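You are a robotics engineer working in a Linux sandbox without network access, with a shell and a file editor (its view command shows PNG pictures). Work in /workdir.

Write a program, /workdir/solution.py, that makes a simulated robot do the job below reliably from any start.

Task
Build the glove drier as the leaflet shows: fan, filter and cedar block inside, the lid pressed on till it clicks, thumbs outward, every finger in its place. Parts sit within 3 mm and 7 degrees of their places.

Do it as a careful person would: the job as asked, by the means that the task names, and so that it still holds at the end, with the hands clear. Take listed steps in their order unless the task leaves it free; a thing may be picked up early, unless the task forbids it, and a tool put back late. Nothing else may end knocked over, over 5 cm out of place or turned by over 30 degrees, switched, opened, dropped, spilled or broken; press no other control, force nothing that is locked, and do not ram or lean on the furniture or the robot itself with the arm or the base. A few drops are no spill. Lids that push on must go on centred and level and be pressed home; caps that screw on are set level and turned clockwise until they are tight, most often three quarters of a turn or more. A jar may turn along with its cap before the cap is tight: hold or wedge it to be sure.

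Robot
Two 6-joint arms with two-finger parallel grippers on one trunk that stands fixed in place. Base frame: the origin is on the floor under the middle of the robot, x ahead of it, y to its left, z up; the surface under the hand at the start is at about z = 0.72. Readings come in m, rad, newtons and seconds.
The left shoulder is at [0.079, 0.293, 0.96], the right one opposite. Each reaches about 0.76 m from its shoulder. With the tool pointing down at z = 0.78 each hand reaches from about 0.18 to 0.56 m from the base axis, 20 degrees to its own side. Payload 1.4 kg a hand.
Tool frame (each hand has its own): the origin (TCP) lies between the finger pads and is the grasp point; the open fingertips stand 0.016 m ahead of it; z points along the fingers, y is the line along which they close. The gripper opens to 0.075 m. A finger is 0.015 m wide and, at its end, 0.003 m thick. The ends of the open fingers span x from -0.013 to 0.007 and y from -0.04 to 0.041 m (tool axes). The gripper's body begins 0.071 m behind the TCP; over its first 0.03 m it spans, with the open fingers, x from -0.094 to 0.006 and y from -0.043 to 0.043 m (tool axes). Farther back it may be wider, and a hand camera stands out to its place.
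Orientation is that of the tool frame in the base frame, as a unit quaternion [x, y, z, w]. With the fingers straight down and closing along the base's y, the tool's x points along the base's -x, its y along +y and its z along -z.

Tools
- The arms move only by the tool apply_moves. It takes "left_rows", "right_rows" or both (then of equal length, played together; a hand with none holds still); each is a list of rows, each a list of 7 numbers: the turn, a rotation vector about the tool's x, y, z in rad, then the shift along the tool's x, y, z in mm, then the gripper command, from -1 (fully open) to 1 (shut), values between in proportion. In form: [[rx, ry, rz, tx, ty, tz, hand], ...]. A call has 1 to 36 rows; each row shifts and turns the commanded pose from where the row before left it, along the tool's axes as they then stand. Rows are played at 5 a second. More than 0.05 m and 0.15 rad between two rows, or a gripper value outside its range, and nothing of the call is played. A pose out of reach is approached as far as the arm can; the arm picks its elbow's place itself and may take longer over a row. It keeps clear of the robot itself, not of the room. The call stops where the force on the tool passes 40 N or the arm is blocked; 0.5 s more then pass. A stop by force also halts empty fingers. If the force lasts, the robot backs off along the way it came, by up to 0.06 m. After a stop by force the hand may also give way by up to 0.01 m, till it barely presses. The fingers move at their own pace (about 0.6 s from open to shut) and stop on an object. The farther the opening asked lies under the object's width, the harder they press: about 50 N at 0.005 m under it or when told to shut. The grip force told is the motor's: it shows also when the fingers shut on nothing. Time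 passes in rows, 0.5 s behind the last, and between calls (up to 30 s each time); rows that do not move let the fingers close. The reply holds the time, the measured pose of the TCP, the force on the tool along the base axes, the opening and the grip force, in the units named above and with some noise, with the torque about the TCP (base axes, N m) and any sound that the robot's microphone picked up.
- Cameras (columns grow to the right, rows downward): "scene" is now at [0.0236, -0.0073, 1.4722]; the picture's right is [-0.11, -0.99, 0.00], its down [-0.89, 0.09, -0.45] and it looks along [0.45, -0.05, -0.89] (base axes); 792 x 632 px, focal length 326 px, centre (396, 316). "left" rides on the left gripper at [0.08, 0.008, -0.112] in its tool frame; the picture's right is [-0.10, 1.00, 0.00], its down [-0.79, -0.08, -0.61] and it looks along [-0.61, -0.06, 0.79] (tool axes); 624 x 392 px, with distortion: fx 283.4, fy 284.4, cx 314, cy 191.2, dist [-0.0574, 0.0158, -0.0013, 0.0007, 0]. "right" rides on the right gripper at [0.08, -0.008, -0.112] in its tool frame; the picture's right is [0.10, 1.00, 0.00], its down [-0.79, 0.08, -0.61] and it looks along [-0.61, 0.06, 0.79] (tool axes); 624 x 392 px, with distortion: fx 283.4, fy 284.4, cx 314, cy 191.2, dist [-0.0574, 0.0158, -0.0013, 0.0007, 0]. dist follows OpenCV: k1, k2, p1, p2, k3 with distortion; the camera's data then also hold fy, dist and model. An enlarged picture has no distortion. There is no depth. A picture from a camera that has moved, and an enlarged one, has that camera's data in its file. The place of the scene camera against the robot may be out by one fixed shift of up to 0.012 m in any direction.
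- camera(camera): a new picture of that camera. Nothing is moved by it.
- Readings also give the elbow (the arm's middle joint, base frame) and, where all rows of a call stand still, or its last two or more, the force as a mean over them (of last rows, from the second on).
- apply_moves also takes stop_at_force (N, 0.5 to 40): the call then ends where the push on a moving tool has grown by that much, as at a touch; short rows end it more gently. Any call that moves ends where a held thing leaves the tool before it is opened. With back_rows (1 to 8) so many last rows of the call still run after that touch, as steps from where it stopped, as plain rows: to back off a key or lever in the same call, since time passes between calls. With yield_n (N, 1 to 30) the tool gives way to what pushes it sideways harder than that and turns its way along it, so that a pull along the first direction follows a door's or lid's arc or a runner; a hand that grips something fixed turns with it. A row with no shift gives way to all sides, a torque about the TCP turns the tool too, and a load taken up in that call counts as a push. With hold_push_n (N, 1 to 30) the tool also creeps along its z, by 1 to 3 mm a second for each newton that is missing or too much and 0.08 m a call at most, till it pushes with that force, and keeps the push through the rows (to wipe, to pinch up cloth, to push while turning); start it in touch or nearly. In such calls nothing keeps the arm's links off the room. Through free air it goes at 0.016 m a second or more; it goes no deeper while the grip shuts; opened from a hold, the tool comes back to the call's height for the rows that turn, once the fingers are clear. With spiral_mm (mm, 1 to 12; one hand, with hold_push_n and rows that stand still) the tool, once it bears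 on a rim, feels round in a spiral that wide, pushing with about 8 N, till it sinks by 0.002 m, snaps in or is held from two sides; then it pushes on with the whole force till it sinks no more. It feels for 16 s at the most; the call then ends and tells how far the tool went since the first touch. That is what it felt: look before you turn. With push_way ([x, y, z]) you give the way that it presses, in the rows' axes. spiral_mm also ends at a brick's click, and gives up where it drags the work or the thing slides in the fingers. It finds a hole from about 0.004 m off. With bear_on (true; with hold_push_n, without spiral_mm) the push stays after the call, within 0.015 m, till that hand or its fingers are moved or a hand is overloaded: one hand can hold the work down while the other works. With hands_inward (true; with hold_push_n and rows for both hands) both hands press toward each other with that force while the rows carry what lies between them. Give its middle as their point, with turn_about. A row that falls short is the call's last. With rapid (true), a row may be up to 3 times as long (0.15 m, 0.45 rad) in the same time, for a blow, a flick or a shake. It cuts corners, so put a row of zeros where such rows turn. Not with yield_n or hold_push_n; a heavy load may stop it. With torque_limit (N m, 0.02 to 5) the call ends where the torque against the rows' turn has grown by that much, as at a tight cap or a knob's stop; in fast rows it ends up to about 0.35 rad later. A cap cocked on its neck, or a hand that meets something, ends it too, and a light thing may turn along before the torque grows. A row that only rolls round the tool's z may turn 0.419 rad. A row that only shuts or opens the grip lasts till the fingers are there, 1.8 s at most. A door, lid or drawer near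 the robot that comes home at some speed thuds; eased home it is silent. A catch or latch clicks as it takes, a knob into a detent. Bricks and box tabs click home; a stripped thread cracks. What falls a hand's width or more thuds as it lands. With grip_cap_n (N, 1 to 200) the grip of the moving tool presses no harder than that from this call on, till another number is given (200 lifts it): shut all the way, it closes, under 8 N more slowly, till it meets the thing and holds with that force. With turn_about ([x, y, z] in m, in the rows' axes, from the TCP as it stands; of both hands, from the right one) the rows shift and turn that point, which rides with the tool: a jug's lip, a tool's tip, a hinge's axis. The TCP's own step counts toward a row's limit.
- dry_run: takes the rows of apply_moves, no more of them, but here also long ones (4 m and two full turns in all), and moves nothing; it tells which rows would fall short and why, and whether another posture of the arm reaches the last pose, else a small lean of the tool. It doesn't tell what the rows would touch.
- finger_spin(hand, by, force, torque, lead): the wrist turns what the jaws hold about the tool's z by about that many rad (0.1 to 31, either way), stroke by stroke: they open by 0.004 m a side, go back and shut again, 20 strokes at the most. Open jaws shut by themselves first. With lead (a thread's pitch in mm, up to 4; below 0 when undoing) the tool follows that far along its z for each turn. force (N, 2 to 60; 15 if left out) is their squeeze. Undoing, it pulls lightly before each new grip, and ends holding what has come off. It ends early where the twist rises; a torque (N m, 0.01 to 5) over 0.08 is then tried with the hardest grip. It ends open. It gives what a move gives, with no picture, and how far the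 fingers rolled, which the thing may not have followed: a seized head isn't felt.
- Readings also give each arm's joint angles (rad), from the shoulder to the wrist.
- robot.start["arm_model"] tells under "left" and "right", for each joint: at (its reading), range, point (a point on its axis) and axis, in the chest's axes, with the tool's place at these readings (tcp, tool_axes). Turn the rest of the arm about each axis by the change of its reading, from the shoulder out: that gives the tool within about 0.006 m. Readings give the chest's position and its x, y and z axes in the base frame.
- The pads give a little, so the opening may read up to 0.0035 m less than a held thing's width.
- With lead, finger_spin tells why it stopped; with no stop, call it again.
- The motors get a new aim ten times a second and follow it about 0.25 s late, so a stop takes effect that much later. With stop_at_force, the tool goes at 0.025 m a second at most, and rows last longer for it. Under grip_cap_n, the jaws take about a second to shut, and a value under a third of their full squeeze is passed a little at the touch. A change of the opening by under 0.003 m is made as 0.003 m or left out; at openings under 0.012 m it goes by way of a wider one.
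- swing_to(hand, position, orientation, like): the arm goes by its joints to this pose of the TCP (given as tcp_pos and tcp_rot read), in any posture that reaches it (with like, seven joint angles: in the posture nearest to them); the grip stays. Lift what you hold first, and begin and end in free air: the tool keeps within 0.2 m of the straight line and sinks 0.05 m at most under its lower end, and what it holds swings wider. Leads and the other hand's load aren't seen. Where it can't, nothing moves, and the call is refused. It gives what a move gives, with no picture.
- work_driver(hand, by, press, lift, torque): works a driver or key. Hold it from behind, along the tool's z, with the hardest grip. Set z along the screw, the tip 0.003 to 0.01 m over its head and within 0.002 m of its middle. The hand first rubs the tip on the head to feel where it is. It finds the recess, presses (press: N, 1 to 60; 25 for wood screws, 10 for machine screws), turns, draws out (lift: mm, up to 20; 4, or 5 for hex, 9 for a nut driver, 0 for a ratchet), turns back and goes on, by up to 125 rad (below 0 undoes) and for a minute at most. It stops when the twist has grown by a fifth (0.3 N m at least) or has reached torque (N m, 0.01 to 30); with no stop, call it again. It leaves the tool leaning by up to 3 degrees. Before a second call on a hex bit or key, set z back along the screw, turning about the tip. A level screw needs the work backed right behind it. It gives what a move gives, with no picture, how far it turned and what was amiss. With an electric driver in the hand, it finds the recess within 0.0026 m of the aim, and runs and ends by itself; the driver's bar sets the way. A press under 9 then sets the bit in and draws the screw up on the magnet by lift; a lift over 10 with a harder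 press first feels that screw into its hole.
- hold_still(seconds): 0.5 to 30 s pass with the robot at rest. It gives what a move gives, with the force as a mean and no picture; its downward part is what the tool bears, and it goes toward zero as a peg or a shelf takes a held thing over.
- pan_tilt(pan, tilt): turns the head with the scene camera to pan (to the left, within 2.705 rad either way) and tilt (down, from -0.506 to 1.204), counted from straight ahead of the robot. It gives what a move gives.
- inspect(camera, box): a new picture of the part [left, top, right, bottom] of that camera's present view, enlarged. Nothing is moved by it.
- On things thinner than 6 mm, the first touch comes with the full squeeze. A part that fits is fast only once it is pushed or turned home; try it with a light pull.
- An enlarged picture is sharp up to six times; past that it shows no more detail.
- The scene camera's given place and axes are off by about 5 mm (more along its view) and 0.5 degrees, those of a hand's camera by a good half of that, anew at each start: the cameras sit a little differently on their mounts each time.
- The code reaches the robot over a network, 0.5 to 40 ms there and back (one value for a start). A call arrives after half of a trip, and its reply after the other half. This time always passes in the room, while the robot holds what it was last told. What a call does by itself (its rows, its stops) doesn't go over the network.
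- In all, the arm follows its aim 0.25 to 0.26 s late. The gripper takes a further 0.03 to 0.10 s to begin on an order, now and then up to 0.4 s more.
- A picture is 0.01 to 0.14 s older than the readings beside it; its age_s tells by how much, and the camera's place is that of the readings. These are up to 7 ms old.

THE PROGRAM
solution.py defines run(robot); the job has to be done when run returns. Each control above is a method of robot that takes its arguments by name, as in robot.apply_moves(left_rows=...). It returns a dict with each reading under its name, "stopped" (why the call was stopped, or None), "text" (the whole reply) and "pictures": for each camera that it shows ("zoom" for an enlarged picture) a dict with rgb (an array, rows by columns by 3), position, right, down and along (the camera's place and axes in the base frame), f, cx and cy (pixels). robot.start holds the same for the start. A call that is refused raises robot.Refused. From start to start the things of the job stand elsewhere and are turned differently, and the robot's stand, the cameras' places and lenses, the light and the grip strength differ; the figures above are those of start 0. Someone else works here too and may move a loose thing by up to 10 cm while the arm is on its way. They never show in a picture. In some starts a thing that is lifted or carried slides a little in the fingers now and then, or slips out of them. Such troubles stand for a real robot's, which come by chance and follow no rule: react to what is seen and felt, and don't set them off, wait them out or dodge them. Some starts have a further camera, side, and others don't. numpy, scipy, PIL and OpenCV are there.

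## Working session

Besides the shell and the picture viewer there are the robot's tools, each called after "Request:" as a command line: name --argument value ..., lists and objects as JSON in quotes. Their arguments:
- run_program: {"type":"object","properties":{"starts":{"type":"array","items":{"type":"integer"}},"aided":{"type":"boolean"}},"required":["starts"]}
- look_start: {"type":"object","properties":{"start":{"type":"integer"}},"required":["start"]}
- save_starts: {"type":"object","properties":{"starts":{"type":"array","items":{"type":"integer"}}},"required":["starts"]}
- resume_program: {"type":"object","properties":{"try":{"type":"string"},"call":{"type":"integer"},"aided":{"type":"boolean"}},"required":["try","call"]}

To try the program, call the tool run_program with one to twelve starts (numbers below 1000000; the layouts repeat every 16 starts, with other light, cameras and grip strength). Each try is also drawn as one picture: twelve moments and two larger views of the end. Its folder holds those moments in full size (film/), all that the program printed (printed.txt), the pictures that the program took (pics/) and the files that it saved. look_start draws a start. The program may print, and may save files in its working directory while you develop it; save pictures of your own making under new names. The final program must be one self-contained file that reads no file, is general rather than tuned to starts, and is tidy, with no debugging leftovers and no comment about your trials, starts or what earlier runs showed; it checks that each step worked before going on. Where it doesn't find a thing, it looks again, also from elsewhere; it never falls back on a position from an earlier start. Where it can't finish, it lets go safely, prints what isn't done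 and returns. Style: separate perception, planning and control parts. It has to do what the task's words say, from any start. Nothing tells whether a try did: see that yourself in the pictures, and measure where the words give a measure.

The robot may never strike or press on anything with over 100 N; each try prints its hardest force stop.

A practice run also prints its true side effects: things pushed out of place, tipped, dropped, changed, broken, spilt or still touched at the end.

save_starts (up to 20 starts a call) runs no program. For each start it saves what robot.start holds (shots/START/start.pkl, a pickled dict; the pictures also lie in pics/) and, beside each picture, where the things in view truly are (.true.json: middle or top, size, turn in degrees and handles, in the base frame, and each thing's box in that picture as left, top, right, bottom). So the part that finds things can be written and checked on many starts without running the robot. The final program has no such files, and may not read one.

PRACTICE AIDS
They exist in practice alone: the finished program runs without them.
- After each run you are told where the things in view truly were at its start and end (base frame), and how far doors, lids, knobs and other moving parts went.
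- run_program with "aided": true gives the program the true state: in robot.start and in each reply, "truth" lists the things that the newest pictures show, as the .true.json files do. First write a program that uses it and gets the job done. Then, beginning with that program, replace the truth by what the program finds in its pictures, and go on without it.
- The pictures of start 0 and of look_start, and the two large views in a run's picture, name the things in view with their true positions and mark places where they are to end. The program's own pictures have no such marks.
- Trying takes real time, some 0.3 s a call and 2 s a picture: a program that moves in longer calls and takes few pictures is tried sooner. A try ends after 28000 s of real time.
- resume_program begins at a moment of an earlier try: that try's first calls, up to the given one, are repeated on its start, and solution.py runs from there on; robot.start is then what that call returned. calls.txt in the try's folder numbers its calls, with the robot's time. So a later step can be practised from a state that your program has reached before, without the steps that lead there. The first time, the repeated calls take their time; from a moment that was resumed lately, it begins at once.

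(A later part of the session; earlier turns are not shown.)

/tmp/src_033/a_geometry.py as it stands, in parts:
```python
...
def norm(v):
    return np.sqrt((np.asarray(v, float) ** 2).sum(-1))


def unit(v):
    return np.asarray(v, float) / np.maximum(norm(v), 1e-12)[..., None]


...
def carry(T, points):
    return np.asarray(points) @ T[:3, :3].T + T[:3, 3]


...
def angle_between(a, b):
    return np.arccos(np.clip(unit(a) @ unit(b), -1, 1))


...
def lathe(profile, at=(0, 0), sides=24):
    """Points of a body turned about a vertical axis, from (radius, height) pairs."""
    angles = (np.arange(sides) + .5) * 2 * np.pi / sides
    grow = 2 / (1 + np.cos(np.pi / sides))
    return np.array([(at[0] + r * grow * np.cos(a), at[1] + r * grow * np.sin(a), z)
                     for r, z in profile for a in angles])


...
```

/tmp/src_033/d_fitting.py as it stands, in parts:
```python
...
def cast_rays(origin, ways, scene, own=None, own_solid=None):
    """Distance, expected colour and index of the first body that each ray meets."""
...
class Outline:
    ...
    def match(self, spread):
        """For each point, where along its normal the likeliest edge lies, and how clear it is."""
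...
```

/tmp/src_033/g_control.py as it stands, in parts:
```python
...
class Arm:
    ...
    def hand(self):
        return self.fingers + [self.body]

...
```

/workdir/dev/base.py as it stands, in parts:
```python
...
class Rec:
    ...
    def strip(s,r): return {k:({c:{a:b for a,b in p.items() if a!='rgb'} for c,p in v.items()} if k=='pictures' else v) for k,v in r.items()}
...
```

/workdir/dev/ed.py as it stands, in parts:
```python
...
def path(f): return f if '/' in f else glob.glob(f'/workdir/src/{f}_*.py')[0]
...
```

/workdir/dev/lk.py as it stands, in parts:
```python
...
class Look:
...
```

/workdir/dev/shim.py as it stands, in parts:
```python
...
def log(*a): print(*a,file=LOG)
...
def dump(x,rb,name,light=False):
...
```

View /tmp/v.jpg

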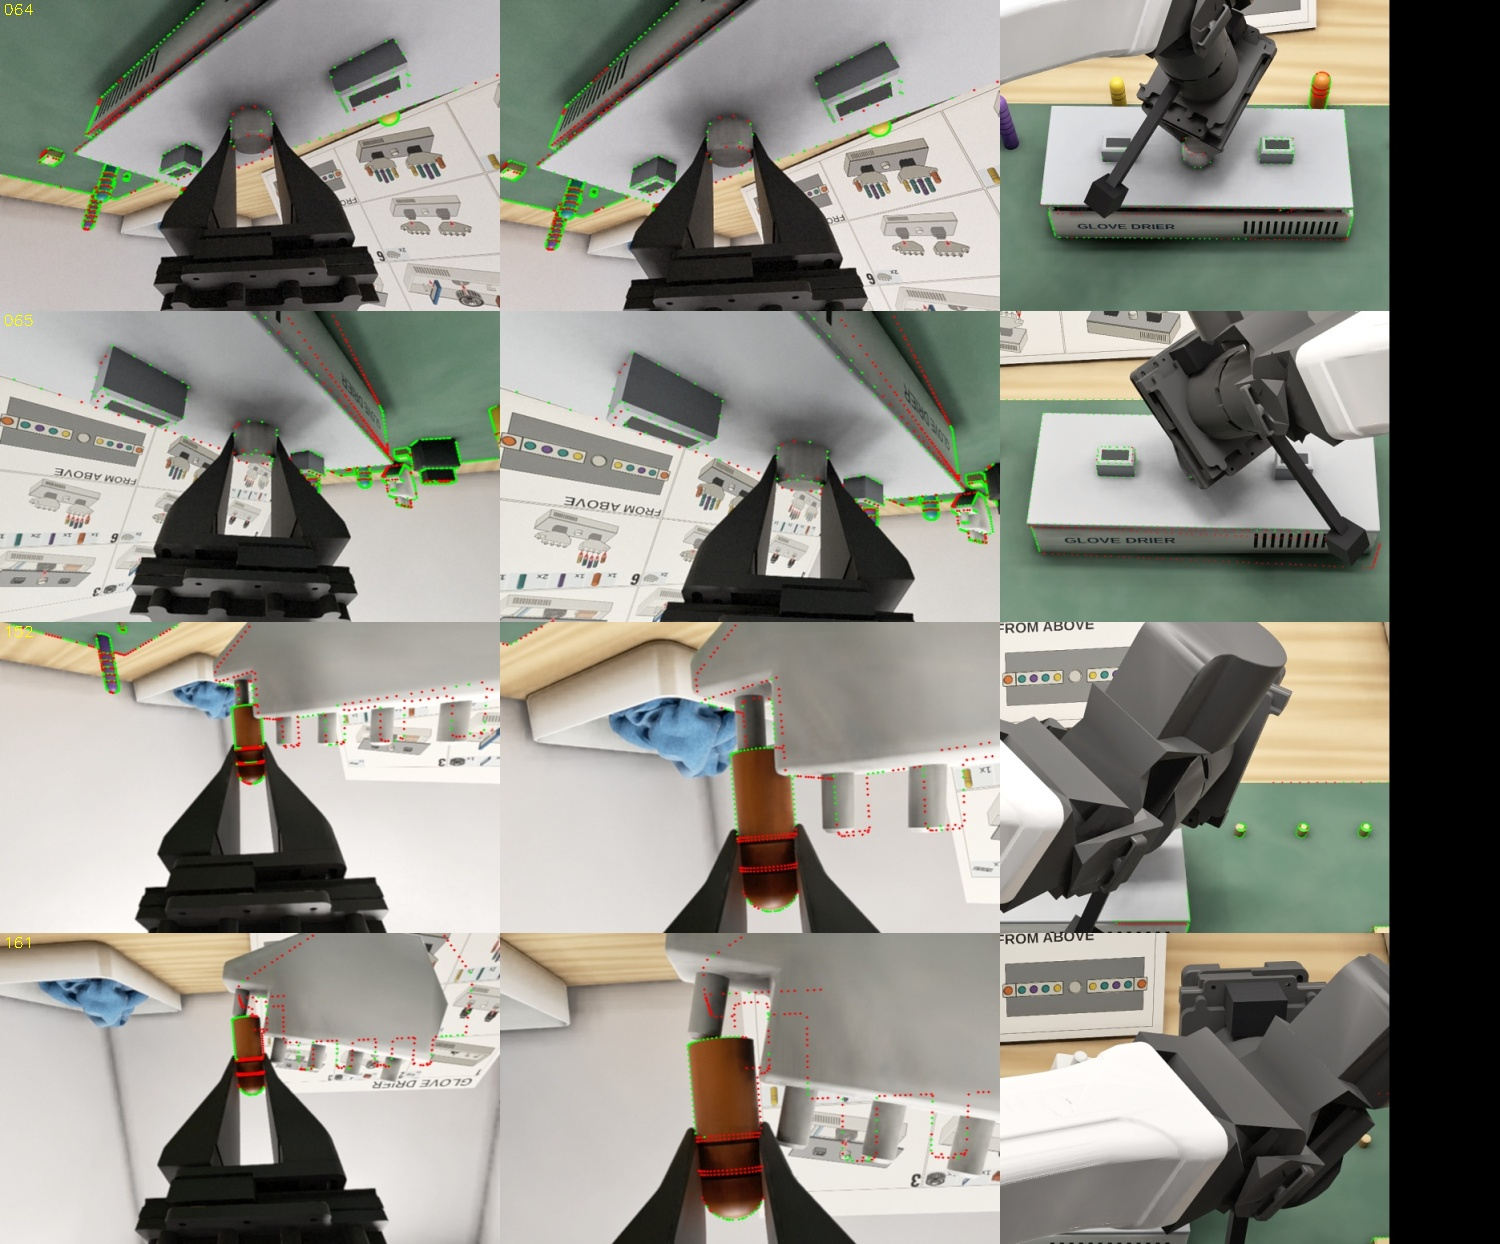

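```bash
cd /workdir; cat > dev/st1.py <<'E'
# first-try entry of parts vs. what the cameras could see
import sys,re; sys.path.insert(0,'/workdir/dev')
from lk import *
rows=[]
for d in sorted(sum([glob.glob(f'/workdir/runs/{p}_*') for p in sys.argv[1:]],[])):
    blocks=open(d+'/log.txt').read().split('\n== ')[1:]
    for b in blocks:
        head=b.split('\n')[0]
        if 'STOP' in head or 'PINCH' in head: continue
        L=[l for l in b.split('\n')[1:]]; ps=[(i,int(re.match(r'\s+\[(\d+)',l).group(1))) for i,l in enumerate(L) if re.match(r'\s+\[\d+\].* p\[',l)]
        if len(ps)<3: continue
        try: l=Look(f'{d}/lk/{ps[1][1]:03d}.pkl')
        except Exception as e: continue
        if not l.seat or l.seat.kind in (FILTER,): continue
        eye=l.head.frame.T[:3,3]; k=l.seat.kind
        pts=carry(l.seat.T,lathe([(6,k.sinks/MM-3),(6,k.sinks/MM+14)],sides=8)*MM)
        vis=(cast_rays(eye,unit(pts-eye),l.arm.hand()+l.arm.limbs)[0]>norm(pts-eye)).mean()
        ray=unit(l.seat.T[:3,3]-l.arm.eye.T[:3,3]); par=angle_between(ray,unit(l.seat.T[:3,3]-eye))/DEG
        nxt=L[ps[1][0]+1:ps[2][0]+2]; bad=any('spiral' in x or '!!' in x for x in nxt) or len(ps)>3
        worse=len(ps)>3 or any('!!' in x for x in L[:ps[-1][0]+4])
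        rows.append((k.name,vis,np.arccos(-ray[2])/DEG,par,bad,worse,l.arm.q[2],l.tag))
pickle.dump(rows,open('/tmp/rows.pkl','wb'))
def tab(name,rs):
    if rs: print(f'{name:28s} n {len(rs):3d} spiral {np.mean([r[4] for r in rs]):.2f} retry {np.mean([r[5] for r in rs]):.2f}')
for k in dict.fromkeys(r[0] for r in rows): tab(k,[r for r in rows if r[0]==k])
T=[r for r in rows if 'finger' in r[0] or r[0]=='thumb']
for lo,hi in ((0,.1),(.1,.7),(.7,1.1)): tab(f'vis {lo}-{hi}',[r for r in T if lo<=r[1]<hi])
for lo,hi in ((0,40),(40,55),(55,70),(70,120)):
    tab(f'slant {lo}-{hi} head',[r for r in T if lo<=r[2]<hi and r[1]>.4]); tab(f'slant {lo}-{hi} blind',[r for r in T if lo<=r[2]<hi and r[1]<=.4])
for lo,hi in ((0,1.3),(1.3,1.6),(1.6,2),(2,3)): tab(f'q3 {lo}-{hi}',[r for r in T if lo<=r[6]<hi])
print([(r[0][:4],r[7],round(r[1],1),round(r[2])) for r in rows if r[5]])
E
python3 dev/st1.py 031 032 033 034
```

```text
cedar block                  n  21 spiral 0.76 retry 0.52
fan                          n  20 spiral 0.70 retry 0.10
lid                          n  20 spiral 0.35 retry 0.05
wrist tube                   n  39 spiral 0.31 retry 0.10
palm                         n  35 spiral 0.17 retry 0.00
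thumb                        n  33 spiral 0.30 retry 0.27
little finger                n  33 spiral 0.33 retry 0.06
medium finger                n  64 spiral 0.23 retry 0.05
long finger                  n  32 spiral 0.41 retry 0.41
vis 0-0.1                    n  18 spiral 0.28 retry 0.17
vis 0.1-0.7                  n  18 spiral 0.33 retry 0.22
vis 0.7-1.1                  n 126 spiral 0.30 retry 0.16
slant 0-40 head              n 103 spiral 0.24 retry 0.18
slant 0-40 blind             n  12 spiral 0.33 retry 0.00
slant 40-55 head             n  35 spiral 0.43 retry 0.06
slant 40-55 blind            n   2 spiral 0.50 retry 0.50
slant 55-70 head             n   2 spiral 1.00 retry 1.00
slant 55-70 blind            n   3 spiral 0.00 retry 0.33
slant 70-120 blind           n   5 spiral 0.40 retry 0.40
q3 0-1.3                     n  82 spiral 0.29 retry 0.15
q3 1.3-1.6                   n  67 spiral 0.33 retry 0.18
q3 1.6-2                     n  12 spiral 0.25 retry 0.17
q3 2-3                       n   1 spiral 0.00 retry 1.00
[('thum', '032.65/098', np.float64(0.6), 23), ('long', '032.65/164', np.float64(1.0), 31), ('ceda', '032.66/016', np.float64(0.1), 42), ('thum', '032.66/113', np.float64(0.8), 21), ('thum', '032.66/149', np.float64(0.8), 15), ('medi', '032.66/164', np.float64(1.0), 49), ('long', '032.66/179', np.float64(1.0), 38), ('ceda', '032.67/026', np.float64(0.2), 57), ('wris', '032.67/122', np.float64(1.0), 46), ('ceda', '032.68/024', np.float64(0.1), 40), ('wris', '032.68/078', np.float64(0.7), 27), ('long', '032.68/172', np.float64(1.0), 32), ('medi', '032.69/154', np.float64(1.0), 37), ('long', '032.69/169', np.float64(1.0), 38), ('thum', '032.71/092', np.float64(0.8), 56), ('ceda', '032.73/017', np.float64(0.1), 41), ('thum', '032.73/125', np.float64(0.9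), 25), ('long', '032.73/159', np.float64(1.0), 33), ('ceda', '032.74/018', np.float64(0.1), 42), ('fan', '033.75/069', np.float64(0.0), 65), ('ceda', '033.76/027', np.float64(0.2), 55), ('wris', '033.76/061', np.float64(0.1), 46), ('thum', '033.77/248', np.float64(0.8), 21), ('long', '033.77/278', np.float64(0.0), 65), ('ceda', '033.79/032', np.float64(0.0), 29), ('ceda', '034.80/027', np.float64(1.0), 42), ('long', '034.80/181', np.float64(1.0), 39), ('long', '034.81/176', np.float64(1.0), 17), ('litt', '034.82/098', np.float64(0.2), 54), ('long', '034.82/189', np.float64(1.0), 39), ('wris', '034.83/110', np.float64(1.0), 46), ('litt', '034.83/175', np.float64(0.5), 57), ('thum', '034.83/210', np.float64(0.6), 16), ('long', '034.83/241', np.float64(1.0), 44), ('ceda', '034.84/024', np.float64(0.1), 40), ('medi', '034.84/151', np.float64(1.0), 33), ('long', '034.84/299', np.float64(1.0), 38), ('ceda', '034.85/031', np.float64(0.1), 54), ('fan', '034.85/083', np.float64(1.0), 14), ('long', '034.85/257', np.float64(1.0), 38), ('ceda', '034.87/029', np.float64(0.2), 52), ('lid', '034.87/058', np.float64(0.8), 48), ('thum', '034.87/151', np.float64(0.0), 73), ('thum', '034.87/160', np.float64(0.0), 71), ('long', '034.87/211', np.float64(1.0), 37)]
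```

```bash
cd /workdir; cat > dev/blk.py <<'E'
# the log block round a look: blk.py 034.80/027 ...
import sys,re
for tag in sys.argv[1:]:
    r,n=tag.split('/'); s=open(f'/workdir/runs/{r.replace(".","_start")}/log.txt').read()
    b=next(b for b in s.split('\n== ') if f'[{int(n)}] tool' in b).split('\n'); k=next(i for i,l in enumerate(b) if f'[{int(n)}] tool' in l)
    print('#',tag,re.sub(r'@\[.*?\]| cpu.*','',b[0]))
    for l in b[k:k+12]:
        l=re.sub(r'tool \S+ ag | y-?\d+\.0','',l).strip(); print('  ',l[:120])
        if 'seated' in l or '!!' in l: break
E
python3 dev/blk.py 032.66/016 032.68/024 034.80/027 034.87/029 032.65/098 032.66/113 034.83/210 034.84/151
```

```text
# 032.66/016 cedar block t=101 cedar block right z[0.0 -0.3 -1.0] y[1.0 0.0 0.0] 
   [16] 0.81 0.78/250 d 0.3/0.2 p[0.6 3.1 13.4] r[0.3 -0.2 0.1] e-t[-1.4 1.4 -1.8] t1
   spiral 5 p[-0.3 -1.2 5.0] r[-0.9 0.2 -0.0] -> p[0.4 -1.7 4.9] r[-0.8 -0.2 -0.2] [1.8, 2.9, 8.1]
   [17] 0.85 0.89/214 d 0.2/0.4 p[-0.2 -0.5 5.8] r[-1.3 -0.3 -0.1] e-t[-1.1 0.9 -1.4] t3
   [18] 0.80 0.73/250 d 0.9/0.9 p[-0.5 -2.1 23.2] r[-1.6 -0.5 -0.9] e-t[-0.3 0.6 -1.0] t3
   [19] 0.80 0.72/250 d 0.8/0.2 p[1.6 1.6 12.5] r[0.2 -0.4 -0.0] e-t[-0.3 0.8 -1.7] t1
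   spiral 5 p[-0.2 -0.2 5.6] r[-0.2 0.1 -0.0] -> p[0.9 -0.7 5.4] r[-0.1 -0.5 -0.2] [-0.3, 2.0, 6.6]
   [20] 0.85 0.90/220 d 0.2/0.4 p[0.1 0.5 6.1] r[-0.4 -0.6 0.2] e-t[-0.8 0.7 -1.2] t2
   [21] 0.81 0.74/250 d 1.1/0.5 p[-0.7 -1.4 23.8] r[-0.5 0.1 0.4] e-t[-0.5 -0.0 -0.4] t2
   [22] 0.79 0.68/252 d 0.6/0.3 p[2.2 1.1 16.3] r[0.1 -0.7 -0.1] e-t[-0.7 0.2 -1.0] t1
   [23] 0.83 0.80/212 d 0.3/0.5 p[-0.1 -1.0 3.7] r[-0.7 -0.2 0.3] e-t[-1.0 -0.4 0.5] t1
   push 5 p[0.1 -1.0 0.1] r[-0.5 -0.2 0.1] -> p[0.3 -0.0 -0.1] r[-0.1 -0.1 -0.0] [-1.1, -1.9, 7.8]
   [24] 0.86 0.91/244 d 0.4/0.2  e-t[-1.1 -0.4 -0.3] t0
# 032.68/024 cedar block t=184 cedar block right z[0.0 -0.3 -1.0] y[1.0 0.0 0.0] 
   [24] 0.76 0.74/248 d 0.6/0.2 p[0.8 3.3 13.1] r[0.2 -0.8 -0.1] e-t[-1.0 0.3 -0.9] t2
   spiral 5 p[-0.3 -1.0 5.3] r[-0.9 -0.4 -0.2] -> p[-0.1 -1.3 6.0] r[0.7 -1.6 -0.3] [0.2, 1.2, 5.9]
   [25] 0.79 0.84/254 d 0.4/0.5 p[-0.2 -0.6 7.0] r[0.3 -1.8 -0.2] e-t[-0.2 -0.8 -1.0] t2
   [26] 0.75 0.69/252 d 0.9/1.0 p[0.1 -1.7 22.7] r[0.0 -2.6 -0.6] e-t[0.0 -0.5 -0.4] t2
   [27] 0.75 0.74/252 d 0.6/0.4 p[2.5 3.2 14.6] r[0.4 -0.2 0.0] e-t[-0.3 -0.9 -1.5] t1
   spiral 5 p[0.2 0.4 6.5] r[-0.3 0.4 -0.0] -> p[1.1 1.9 -0.8] r[1.3 -0.1 -0.4] [1.9, 3.1, 6.7]
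   [28] 0.78 0.78/202 d 1.6/0.6 p[0.9 -0.0 0.1] r[0.8 -0.0 -0.3] e-t[-0.7 -2.1 -0.0] t0
   push 5 p[1.0 -1.4 0.1] r[0.1 0.2 -0.3] -> p[0.4 -0.5 0.5] r[0.2 0.2 -0.2] [-4.8, -4.3, 5.2]
   [29] 0.84 0.94/242 d 0.7/0.3  e-t[-0.8 -0.9 -0.2] t0
   seated [0.3 -0.1 0.2]
# 034.80/027 cedar block t=231 cedar block right z[0.4 0.0 -0.9] y[0.0 1.0 0.0] 
   [27] 0.73 0.58/296 d 0.5/1.1 p[-13.3 -7.8 32.4] r[-1.7 -0.2 0.6] e-t[-15.0 2.6 -3.7] t3
   [28] 0.68 0.63/296 d 0.7/0.4 p[1.5 2.5 21.6] r[-0.4 -0.0 -0.5] e-t[-13.8 4.3 0.6] t4
   [29] 0.76 0.92/320 d 0.3/0.6  e-t[-14.1 4.2 -0.0] t0
   confirms filter True 0.4 1.0
# 034.87/029 cedar block t=273 cedar block right z[0.0 0.5 -0.9] y[-1.0 -0.0 -0.0] 
   [29] 0.76 0.67/248 d 0.5/0.6 p[2.8 1.8 17.0] r[-0.1 -0.1 -0.1] e-t[-1.0 8.9 -1.1] t1
   spiral 5 p[1.4 -0.0 6.1] r[-0.6 0.5 -0.2] -> p[2.0 -0.0 6.2] r[2.4 -2.0 0.5] [-3.1, -2.0, 4.8]
   [30] 0.75 0.80/212 d 0.5/0.5 p[1.0 0.9 7.0] r[2.6 -2.0 1.1] e-t[-1.3 9.4 -1.1] t3
   [31] 0.78 0.77/248 d 0.5/0.8 p[0.5 1.1 22.8] r[3.1 -1.4 1.6] e-t[-1.4 9.5 -1.3] t3
   [32] 0.74 0.64/248 d 0.9/1.0 p[2.6 0.7 14.1] r[-0.0 -0.2 -0.3] e-t[-1.2 9.8 -1.0] t1
   spiral 5 p[-0.3 -0.1 7.0] r[-0.2 0.6 -0.2] -> p[0.2 0.7 -0.3] r[-0.1 0.7 -0.1] [0.5, -0.4, 0.8]
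   [33] 0.74 0.77/196 d 0.2/0.7 p[0.1 0.6 -0.5] r[0.4 0.3 0.1] e-t[-1.7 9.6 -0.6] t0
   push 5 p[0.5 0.5 0.2] r[0.4 0.3 0.0] -> p[0.8 1.4 -0.4] r[0.5 0.2 -0.4] [-0.1, -1.9, 4.1]
   [34] 0.83 0.89/244 d 0.4/0.6  e-t[-1.3 8.6 -0.2] t0
   seated [0.2 -0.0 0.4]
# 032.65/098 left thumb t=740 thumb left z[-0.1 0.0 -1.0] y[0.0 1.0 0.0] 
   [98] 0.84 0.74/248 d 0.3/0.4 p[0.9 -1.5 25.8] r[0.3 -0.2 -0.1] e-t[-1.9 0.7 -0.8] t1
   [99] 0.83 0.67/250 d 0.4/0.6 p[-0.6 -0.9 15.2] r[3.6 0.4 -0.2] e-t[-2.2 0.2 -0.6] t2
   [100] 0.78 0.56/252 d 0.6/0.5 p[0.3 1.6 28.3] r[1.7 1.6 -1.5] e-t[-1.6 0.8 -1.2] t2
   [101] 0.81 0.54/266 d 0.2/0.1 p[2.1 -1.2 25.3] r[-0.3 -0.6 0.1] e-t[-1.6 0.9 -1.3] t2
   [102] 0.80 0.56/244 d 0.4/0.1 p[-0.6 0.3 11.3] r[0.6 1.1 0.1] e-t[-1.6 0.9 -0.5] t1
   [103] 0.80 0.84/320 d 1.2/0.2  e-t[-1.8 0.6 -0.1] t0
   seated [0.1 0.6 0.1]
# 032.66/113 left thumb t=842 thumb left z[-0.1 0.0 -1.0] y[0.0 1.0 0.0] 
   [113] 0.83 0.74/248 d 0.7/0.2 p[0.6 -1.1 33.6] r[-0.2 0.2 -0.1] e-t[-1.1 1.5 0.2] t1
   [114] 0.86 0.77/248 d 0.3/0.1 p[2.0 -0.4 25.5] r[-0.1 -0.6 0.0] e-t[-0.8 2.1 -1.1] t1
   [115] 0.85 0.71/250 d 0.4/0.1 p[-0.2 0.2 9.1] r[1.1 1.8 -1.1] e-t[-1.1 1.8 -0.6] t2
   [116] 0.87 0.89/320 d 1.7/0.2  e-t[-0.9 1.1 -0.2] t0
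   seated [0.2 0.5 0.1]
# 034.83/210 right thumb t=1887 thumb right z[-0.3 0.0 -1.0] y[0.0 1.0 0.0] 
   [210] 0.82 0.80/258 d 0.2/0.1 p[-0.7 -0.2 23.1] r[-0.1 0.6 -0.3]
   [211] 0.86 0.80/258 d 0.2/0.3 p[0.9 -0.4 14.9] r[1.4 -1.2 0.1]
   [212] 0.81 0.81/248 d 0.2/0.5 p[0.4 0.9 32.9] r[0.3 -1.3 -0.1]
   [213] 0.83 0.81/246 d 0.2/0.2 p[-0.6 -0.3 24.8] r[-0.2 0.1 -0.0]
   [214] 0.82 0.73/254 d 0.1/0.1 p[0.6 -0.1 9.7] r[0.5 -2.3 0.2]
   [215] 0.84 0.91/320 d 0.6/0.1
   seated [0.1 0.6 0.1]
# 034.84/151 left index finger t=1283 medium finger left z[-0.3 0.0 -1.0] y[-0.0 -1.0 -0.0] 
   [151] 0.66 0.60/320 d 0.1/0.2 p[-9.2 -6.5 24.8] r[2.1 -1.0 0.6] e-t[-0.2 0.7 17.6] t5
   [152] 0.81 0.59/320 d 0.6/0.1 p[-9.8 -6.8 19.6] r[2.2 -0.5 -2.0] e-t[1.3 0.7 18.1] t8
   [153] 0.82 0.60/320 d 0.4/0.1 p[-9.8 -6.0 29.6] r[1.0 0.8 -2.1] e-t[1.4 0.8 17.4] t8
   [154] 0.81 0.59/320 d 0.2/0.1 p[-11.5 -4.8 21.9] r[0.6 -2.5 -0.5] e-t[1.5 1.7 17.8] t8
   [155] 0.82 0.56/320 d 0.3/0.2 p[-8.0 -9.3 20.0] r[1.7 0.2 -0.2] e-t[2.2 2.6 17.4] t12
   [156] 0.84 0.60/320 d 0.2/0.1 p[-3.0 -11.2 30.7] r[1.2 3.6 -0.5] e-t[2.4 2.7 17.8] t12
   [157] 0.82 0.58/320 d 0.3/0.1 p[-3.4 -12.0 24.9] r[2.3 -0.5 0.0] e-t[1.3 2.7 18.0] t11
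   [158] 0.78 0.52/320 d 0.1/0.2 p[-5.4 -10.7 20.0] r[0.2 -0.9 -0.5] e-t[1.2 3.6 17.3] t13
   [159] 0.80 0.57/320 d 0.2/0.2 p[-5.1 -10.3 29.5] r[-1.8 -0.4 -0.5] e-t[1.2 3.5 17.3] t14
   [160] 0.79 0.53/320 d 0.1/0.1 p[-4.4 -11.2 23.2] r[0.9 -0.2 -0.2] e-t[1.4 4.0 17.3] t13
   [161] 0.79 0.51/320 d 0.1/0.1 p[-5.2 -10.9 20.1] r[0.5 -0.7 -0.5] e-t[1.6 3.9 16.4] t15
   [162] 0.80 0.52/320 d 0.1/0.1 p[-5.5 -10.2 28.1] r[-2.0 0.2 -0.4] e-t[2.6 4.8 16.3] t15
```

```bash
cd /workdir; wc -l src/*; df -h . | tail -1; ls runs | tail -20
```

```text
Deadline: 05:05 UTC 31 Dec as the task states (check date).
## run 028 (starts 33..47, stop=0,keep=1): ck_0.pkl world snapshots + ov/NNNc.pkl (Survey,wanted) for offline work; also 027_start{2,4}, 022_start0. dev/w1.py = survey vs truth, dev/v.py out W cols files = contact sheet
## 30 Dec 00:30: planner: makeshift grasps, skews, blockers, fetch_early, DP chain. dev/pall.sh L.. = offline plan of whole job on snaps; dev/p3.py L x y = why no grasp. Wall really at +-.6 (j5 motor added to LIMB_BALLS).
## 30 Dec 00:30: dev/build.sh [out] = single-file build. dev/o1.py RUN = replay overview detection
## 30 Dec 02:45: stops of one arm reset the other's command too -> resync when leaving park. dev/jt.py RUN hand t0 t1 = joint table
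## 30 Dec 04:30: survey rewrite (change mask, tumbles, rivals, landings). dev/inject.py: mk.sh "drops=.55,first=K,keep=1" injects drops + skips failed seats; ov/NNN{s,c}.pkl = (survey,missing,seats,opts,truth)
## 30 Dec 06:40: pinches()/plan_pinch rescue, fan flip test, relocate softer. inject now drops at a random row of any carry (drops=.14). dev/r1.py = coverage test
   266 src/a_geometry.py
   296 src/b_models.py
   148 src/c_kinematics.py
   359 src/d_fitting.py
   175 src/e1_world.py
   396 src/e2_survey.py
    94 src/e3_looks.py
   442 src/f_planning.py
   257 src/g_control.py
   172 src/h1_workplace.py
   253 src/h2_handling.py
   190 src/h3_job.py
  3048 total
/dev/vda        252G   44G   38G  54% /
032_start65
032_start66
032_start67
032_start68
032_start69
032_start71
032_start73
032_start74
033_start75
033_start76
033_start77
033_start79
034_start80
034_start81
034_start82
034_start83
034_start84
034_start85
034_start86
034_start87
```

```bash
cd /workdir; cat src/h2_handling.py
```

```text
# ======================================================================================
# The job: taking parts up and putting them in their places
# ======================================================================================

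def strayed(part, grasp):
    """Whether a held part sits in the fingers so differently from a grasp that plans for it no longer hold."""
    off = twist(grasp.T, inv(part.local))
    return norm(off[:3]) > 3.5 * MM or norm(off[3:]) > 6 * DEG


def check_hold(arm):
    if arm.width < 3 * MM:
        raise Trouble(f"the {arm.held.name} has left the fingers")


def take_hold(place, part, visit):
    """Shut the fingers on a part, after making sure from close by where it is."""
    arm, grasp, world = visit.arm, visit.grasp, place.world
    part.T = part.T @ visit.symmetry
    planned, arm.opening = part.T, visit.opening

    def tool_at(distance):
        return backed_off(part.T @ grasp.T @ visit.skew, visit.way, distance)

    def see(**leeway):
        before = part.T
        share, count = look(world, arm, corners_of(part), [world.loose_prior(part, **leeway)], place.head)[part]
        if share < .4 or count < 12:
            part.T, part.doubtful = before, True
            raise Trouble(f"the {part.name} isn't seen where it was")
        if norm(twist(planned, part.T) / np.repeat([8 * MM, 12 * DEG], 3)) > 1:
            raise Trouble(f"the {part.name} stands otherwise than was thought")

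    place.travel(arm, arm.posture_for(tool_at(visit.STAND_OFF)))
    see()
    arm.glide(tool_at(28 * MM))
    arm.settle(tool_at(28 * MM), np.zeros(3), 2 * MM, 2 * DEG, height=5 * MM, tries=3)
    see(place=1 * MM, angle=1.5 * DEG)
    arm.glide(tool_at(1 * MM), 6 * MM)
    arm.settle(tool_at(0), np.zeros(3), 1.2 * MM, 1.2 * DEG)
    miss = twist(tool_at(0), arm.tool.T)
    if norm(miss[:3]) > 6 * MM:
        raise Trouble(f"the hand stays {norm(miss[:3]) / MM:.0f} mm short of the {part.name}")
    arm.set_grip(0, part.kind.squeeze)
    if not (4 * MM < arm.width if grasp.rough else -4.5 * MM < arm.width - grasp.width < 2.5 * MM):
        width, part.doubtful = arm.width, True
        arm.set_grip(visit.opening)
        raise Trouble(f"the fingers shut to {width / MM:.0f} mm on the {part.name}")
    off = twist(tool_at(0), arm.tool.T) * [1, 0, 1, 0, 1, 0]
    part.parent, part.local, arm.held, arm.heard = arm.tool, inv(twisted(grasp.T, off)), part, ""


def lift(place, arm):
    """Raise the held part till it is clear of what stands round it."""
    tools = np.array([moved(arm.tool.T, height * MM * Z) for height in (25, 45, 65)])
    q = arm.model.readings(tools)
    gaps = place.obstacles(arm).arm_gaps(arm, np.nan_to_num(q), arm.width, 5 * MM, arm.load())
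    arm.glide(tools[np.where(joint_room(q) > 0, gaps, -1).argmax()], 6 * MM)
    check_hold(arm)


def see_load(place, arm, loose=1.):
    """See how the held part sits in the fingers."""
    check_hold(arm)
    look(place.world, arm, corners_of(arm.held), [in_hand_prior(arm, loose)], place.head)


def abandon(place, arm):
    """Let go of the held part just above a free spot of the mat, without tilting it if that can be."""
    points, spots = np.r_[arm.load(), hand_at(arm.width + 15 * MM)], free_spots(place.world, arm.held)
    middle, hover = carry(arm.held.local, arm.held.shape.centre), 20 * MM
    for attitude in (arm.tool.T[:3, :3], DOWNWARD) if spots else ():
        turned = [rot(Z * yaw) @ attitude for yaw in np.arange(0, 360, 20) * DEG]
        height = 3 * MM - (points @ attitude[2]).min()
        tools = np.array([pose(R, spot - R @ middle * [1, 1, 0] + height * Z) for spot in spots for R in turned])
        q = arm.model.readings(np.array([tools, backed_off(tools, 1, hover)]))
        gaps = place.obstacles(arm).arm_gaps(arm, np.nan_to_num(q[1]), OPEN, 15 * MM, arm.load())
        costs = posture_costs(arm, q, .5) + (1 - gaps / (15 * MM)) * 5
        if costs.min() < 4:
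            place.travel(arm, q[1, costs.argmin()])
            arm.glide(tools[costs.argmin()], 3 * MM, False)
            return place.forget_load(arm)
    raise Trouble("there is no room on the mat")


def let_go(visit):
    arm = visit.arm
    arm.held.hang_from(None)
    arm.held = None
    arm.set_grip(min(visit.opening, visit.grasp.width + 10 * MM))
    arm.glide(backed_off(arm.tool.T, visit.way, visit.STAND_OFF), 6 * MM)


class Placing:
    """Setting a held part down at the pose T on the mat."""

    def __init__(self, place, visit, T):
        self.place, self.visit, self.arm, self.part, self._T = place, visit, visit.arm, visit.arm.held, T
        self.kind, self.hover = self.part.kind, 20 * MM

    @property
    def T(self):
        return self._T

    def tool_at(self, gap, yaw=0.):
        """The tool's pose when the part is that far above its place, and turned by that much."""
        T = pose(rot(Z * yaw) @ self.T[:3, :3], self.T[:3, 3] + gap * Z)
        return T @ self.visit.symmetry @ inv(self.part.local)

    def see(self, loose):
        see_load(self.place, self.arm, loose)

    def approach(self):
        self.place.travel(self.arm, self.arm.posture_for(self.tool_at(self.hover)))
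        self.see(1.)

    def finish(self):
        arm, part = self.arm, self.part
        arm.glide(self.tool_at(5 * MM), 4 * MM)
        arm.settle(self.tool_at(3 * MM), part.local[:3, 3], 3 * MM, .8 * DEG)
        arm.glide(self.tool_at(-1.5 * MM), 2 * MM, False)
        let_go(self.visit)
        self.place.world.put_down(part, part.middle + Z)
        look(self.place.world, arm, corners_of(part), [self.place.world.loose_prior(part)], self.place.head)


class Fitting(Placing):
    """Putting a held part into its seat and pressing it home."""

    def __init__(self, place, visit, seat):
        super().__init__(place, visit, None)
        self.seat, self.hover = seat, self.kind.sinks + 15 * MM

    @property
    def T(self):
        return self.seat.T

    @property
    def gap(self):
        return self.seat.misfit(self.part)[1]

    def see(self, loose):
        """Look at the part and at what it goes onto; the latter has to be where it is thought to be."""
        check_hold(self.arm)
        priors = [in_hand_prior(self.arm, loose)] + drier_priors(self.seat.holder)
        focus = np.vstack([corners_of(self.part), carry(self.T, box(.02, .02, (-.005, .02)))])
        found = look(self.place.world, self.arm, focus, priors, self.place.head)
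        shares, counts = np.array([found[part] for part in found if part.hangs_from(self.seat.base)]).T
        if shares @ counts < .4 * counts.sum():
            raise Trouble("the drier isn't seen where it was")

    def line_up(self, yaw=0.):
        """Stand just above the seat's mouth, so that lowering leads into it."""
        arm, mouth, point = self.arm, self.kind.sinks, self.part.local[:3, 3]
        arm.glide(self.tool_at(mouth + 7 * MM, yaw), 3 * MM)
        arm.settle(self.tool_at(mouth, yaw), point, 1 * MM, .8 * DEG, 6 * MM, 3 * MM, 5)
        self.see(.4)
        arm.settle(self.tool_at(mouth, yaw), point, .8 * MM, .8 * DEG, 6 * MM, 3 * MM, 8)

    def enter(self):
        """Lower the part through the seat's mouth, feeling for that if it bears on the rim; tells whether it is in."""
        arm, mouth = self.arm, self.kind.sinks
        self.line_up()
        arm.lower(self.gap - mouth + 3 * MM)
        arm.lower(4 * MM)
        if self.gap > mouth - 3.5 * MM and self.seat.misfit(self.part)[0] < 3 * MM:
            arm.push(-Z, np.clip(self.kind.push, 2, 10), 3, spiral_mm=4 if self.kind.push else 3)
        self.see(.6)
        aside, gap, angle = self.seat.misfit(self.part)
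        return aside < 3.5 * MM and gap < mouth - 2.5 * MM and angle < 7 * DEG

    def press(self):
        """Push the part home, the harder the more often that has been tried; the lid has to be heard to click."""
        arm, seat = self.arm, self.seat
        force, seat.presses = self.kind.forces[min(seat.presses, len(self.kind.forces) - 1)], seat.presses + 1
        arm.glide(self.tool_at(min(self.gap, 1 * MM)), 3 * MM, False)
        for _ in range(3 if self.kind is LID else int(force > 0)):
            if force > 10:
                arm.bear(-Z * force, self.T[:3, 3])
            arm.push(-Z, force, 10)
            if self.clicked():
                break

    def clicked(self):
        self.seat.clicked |= "snap" in self.arm.heard or "click" in self.arm.heard
        return self.seat.clicked

    def finish(self):
        for _ in range(4):
            if self.seat.guides(self.part) or self.enter():
                break
            self.arm.glide(moved(self.arm.tool.T, (self.hover - self.gap) * Z), 4 * MM)
            self.see(2.)
            if strayed(self.part, self.visit.grasp):
                raise Trouble(f"the {self.seat.name} has shifted in the fingers")
        else:
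            raise Trouble(f"the {self.seat.name} doesn't enter its seat")
        self.press()
        self.part.T = self.T @ shift(0, 0, max(self.gap, 0)) @ self.visit.symmetry
        let_go(self.visit)
        self.check()

    def check(self):
        """With the hand clear, make sure that the part sits in its seat; if it isn't seen there, find out how it stands.

        It may have stayed as it was let go, or have dropped the rest of the way.
        """
        part, seat, best = self.part, self.seat, 0
        part.T = left = part.T @ inv(self.visit.symmetry)
        part.hang_from(seat.holder.part)
        for start, leeway, swing, least in ((left, .3, .4, .55), (seat.T, .3, .4, .55), (left, 3, 2, .4)):
            before, part.T = part.local, start
            priors = [Prior(part, np.array([leeway, leeway, 2]) * MM, swing * DEG, pivot=np.zeros(3))]
            share, _ = look(self.place.world, self.arm, corners_of(part), priors + drier_priors(seat.holder), self.place.head)[part]
            if share < best - .03:
                part.local = before
            best, (aside, gap, angle) = max(share, best), seat.misfit(part)
            if best > least and aside < 2 * MM and -3 * MM < gap < 1.9 * MM and angle < 4 * DEG:
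                break
        else:
            part.hang_from(None)
            part.doubtful = best < .5
            raise Trouble(f"the {seat.name} doesn't sit right")
        if self.kind is LID and not self.clicked() and (gap > .7 * MM or seat.presses < 3):
            part.hang_from(None)
            raise Trouble("the lid hasn't clicked")
        part.T, seat.part = blend(seat.T, part.T, .3), part


class Slotting(Fitting):
    """The filter has next to no play, neither between the base's walls nor between the ribs further down."""

    RIBS = 27.3 * MM

    def enter(self):
        """Go in between the walls askew, turn straight so that they centre the filter, and rock it into the slots."""
        arm, point = self.arm, self.part.local[:3, 3]
        askew = max((22 * DEG, -22 * DEG), key=lambda yaw: joint_room(arm.model.readings(self.tool_at(self.hover, yaw))))
        self.line_up(askew)
        for yaw in (askew, askew * .45):
            arm.glide(self.tool_at(self.RIBS + 5.5 * MM, yaw), 3 * MM)
            arm.settle(self.tool_at(self.RIBS + 5.5 * MM, yaw), point, 1 * MM, .8 * DEG, height=1 * MM)
        arm.glide(self.tool_at(self.RIBS + 5.5 * MM), 3 * MM, False)
        self.see(.6)
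        arm.settle(self.tool_at(self.RIBS), point, 1 * MM, .6 * DEG, 3.5 * MM, 1.5 * MM, 4)
        arm.lower(self.gap - self.RIBS + 1 * MM)
        for swing in np.array([2, -3, 3, -4, 4, -3]) * DEG:
            arm.rock(Z, point, swing, yaw_of(self.tool_at(0) @ inv(arm.tool.T)))
            arm.lower(1.5 * MM, 1)
            self.see(1.)
            if self.gap < self.RIBS - 2.5 * MM and self.seat.misfit(self.part)[2] < 1.5 * DEG:
                return True
        return False
```

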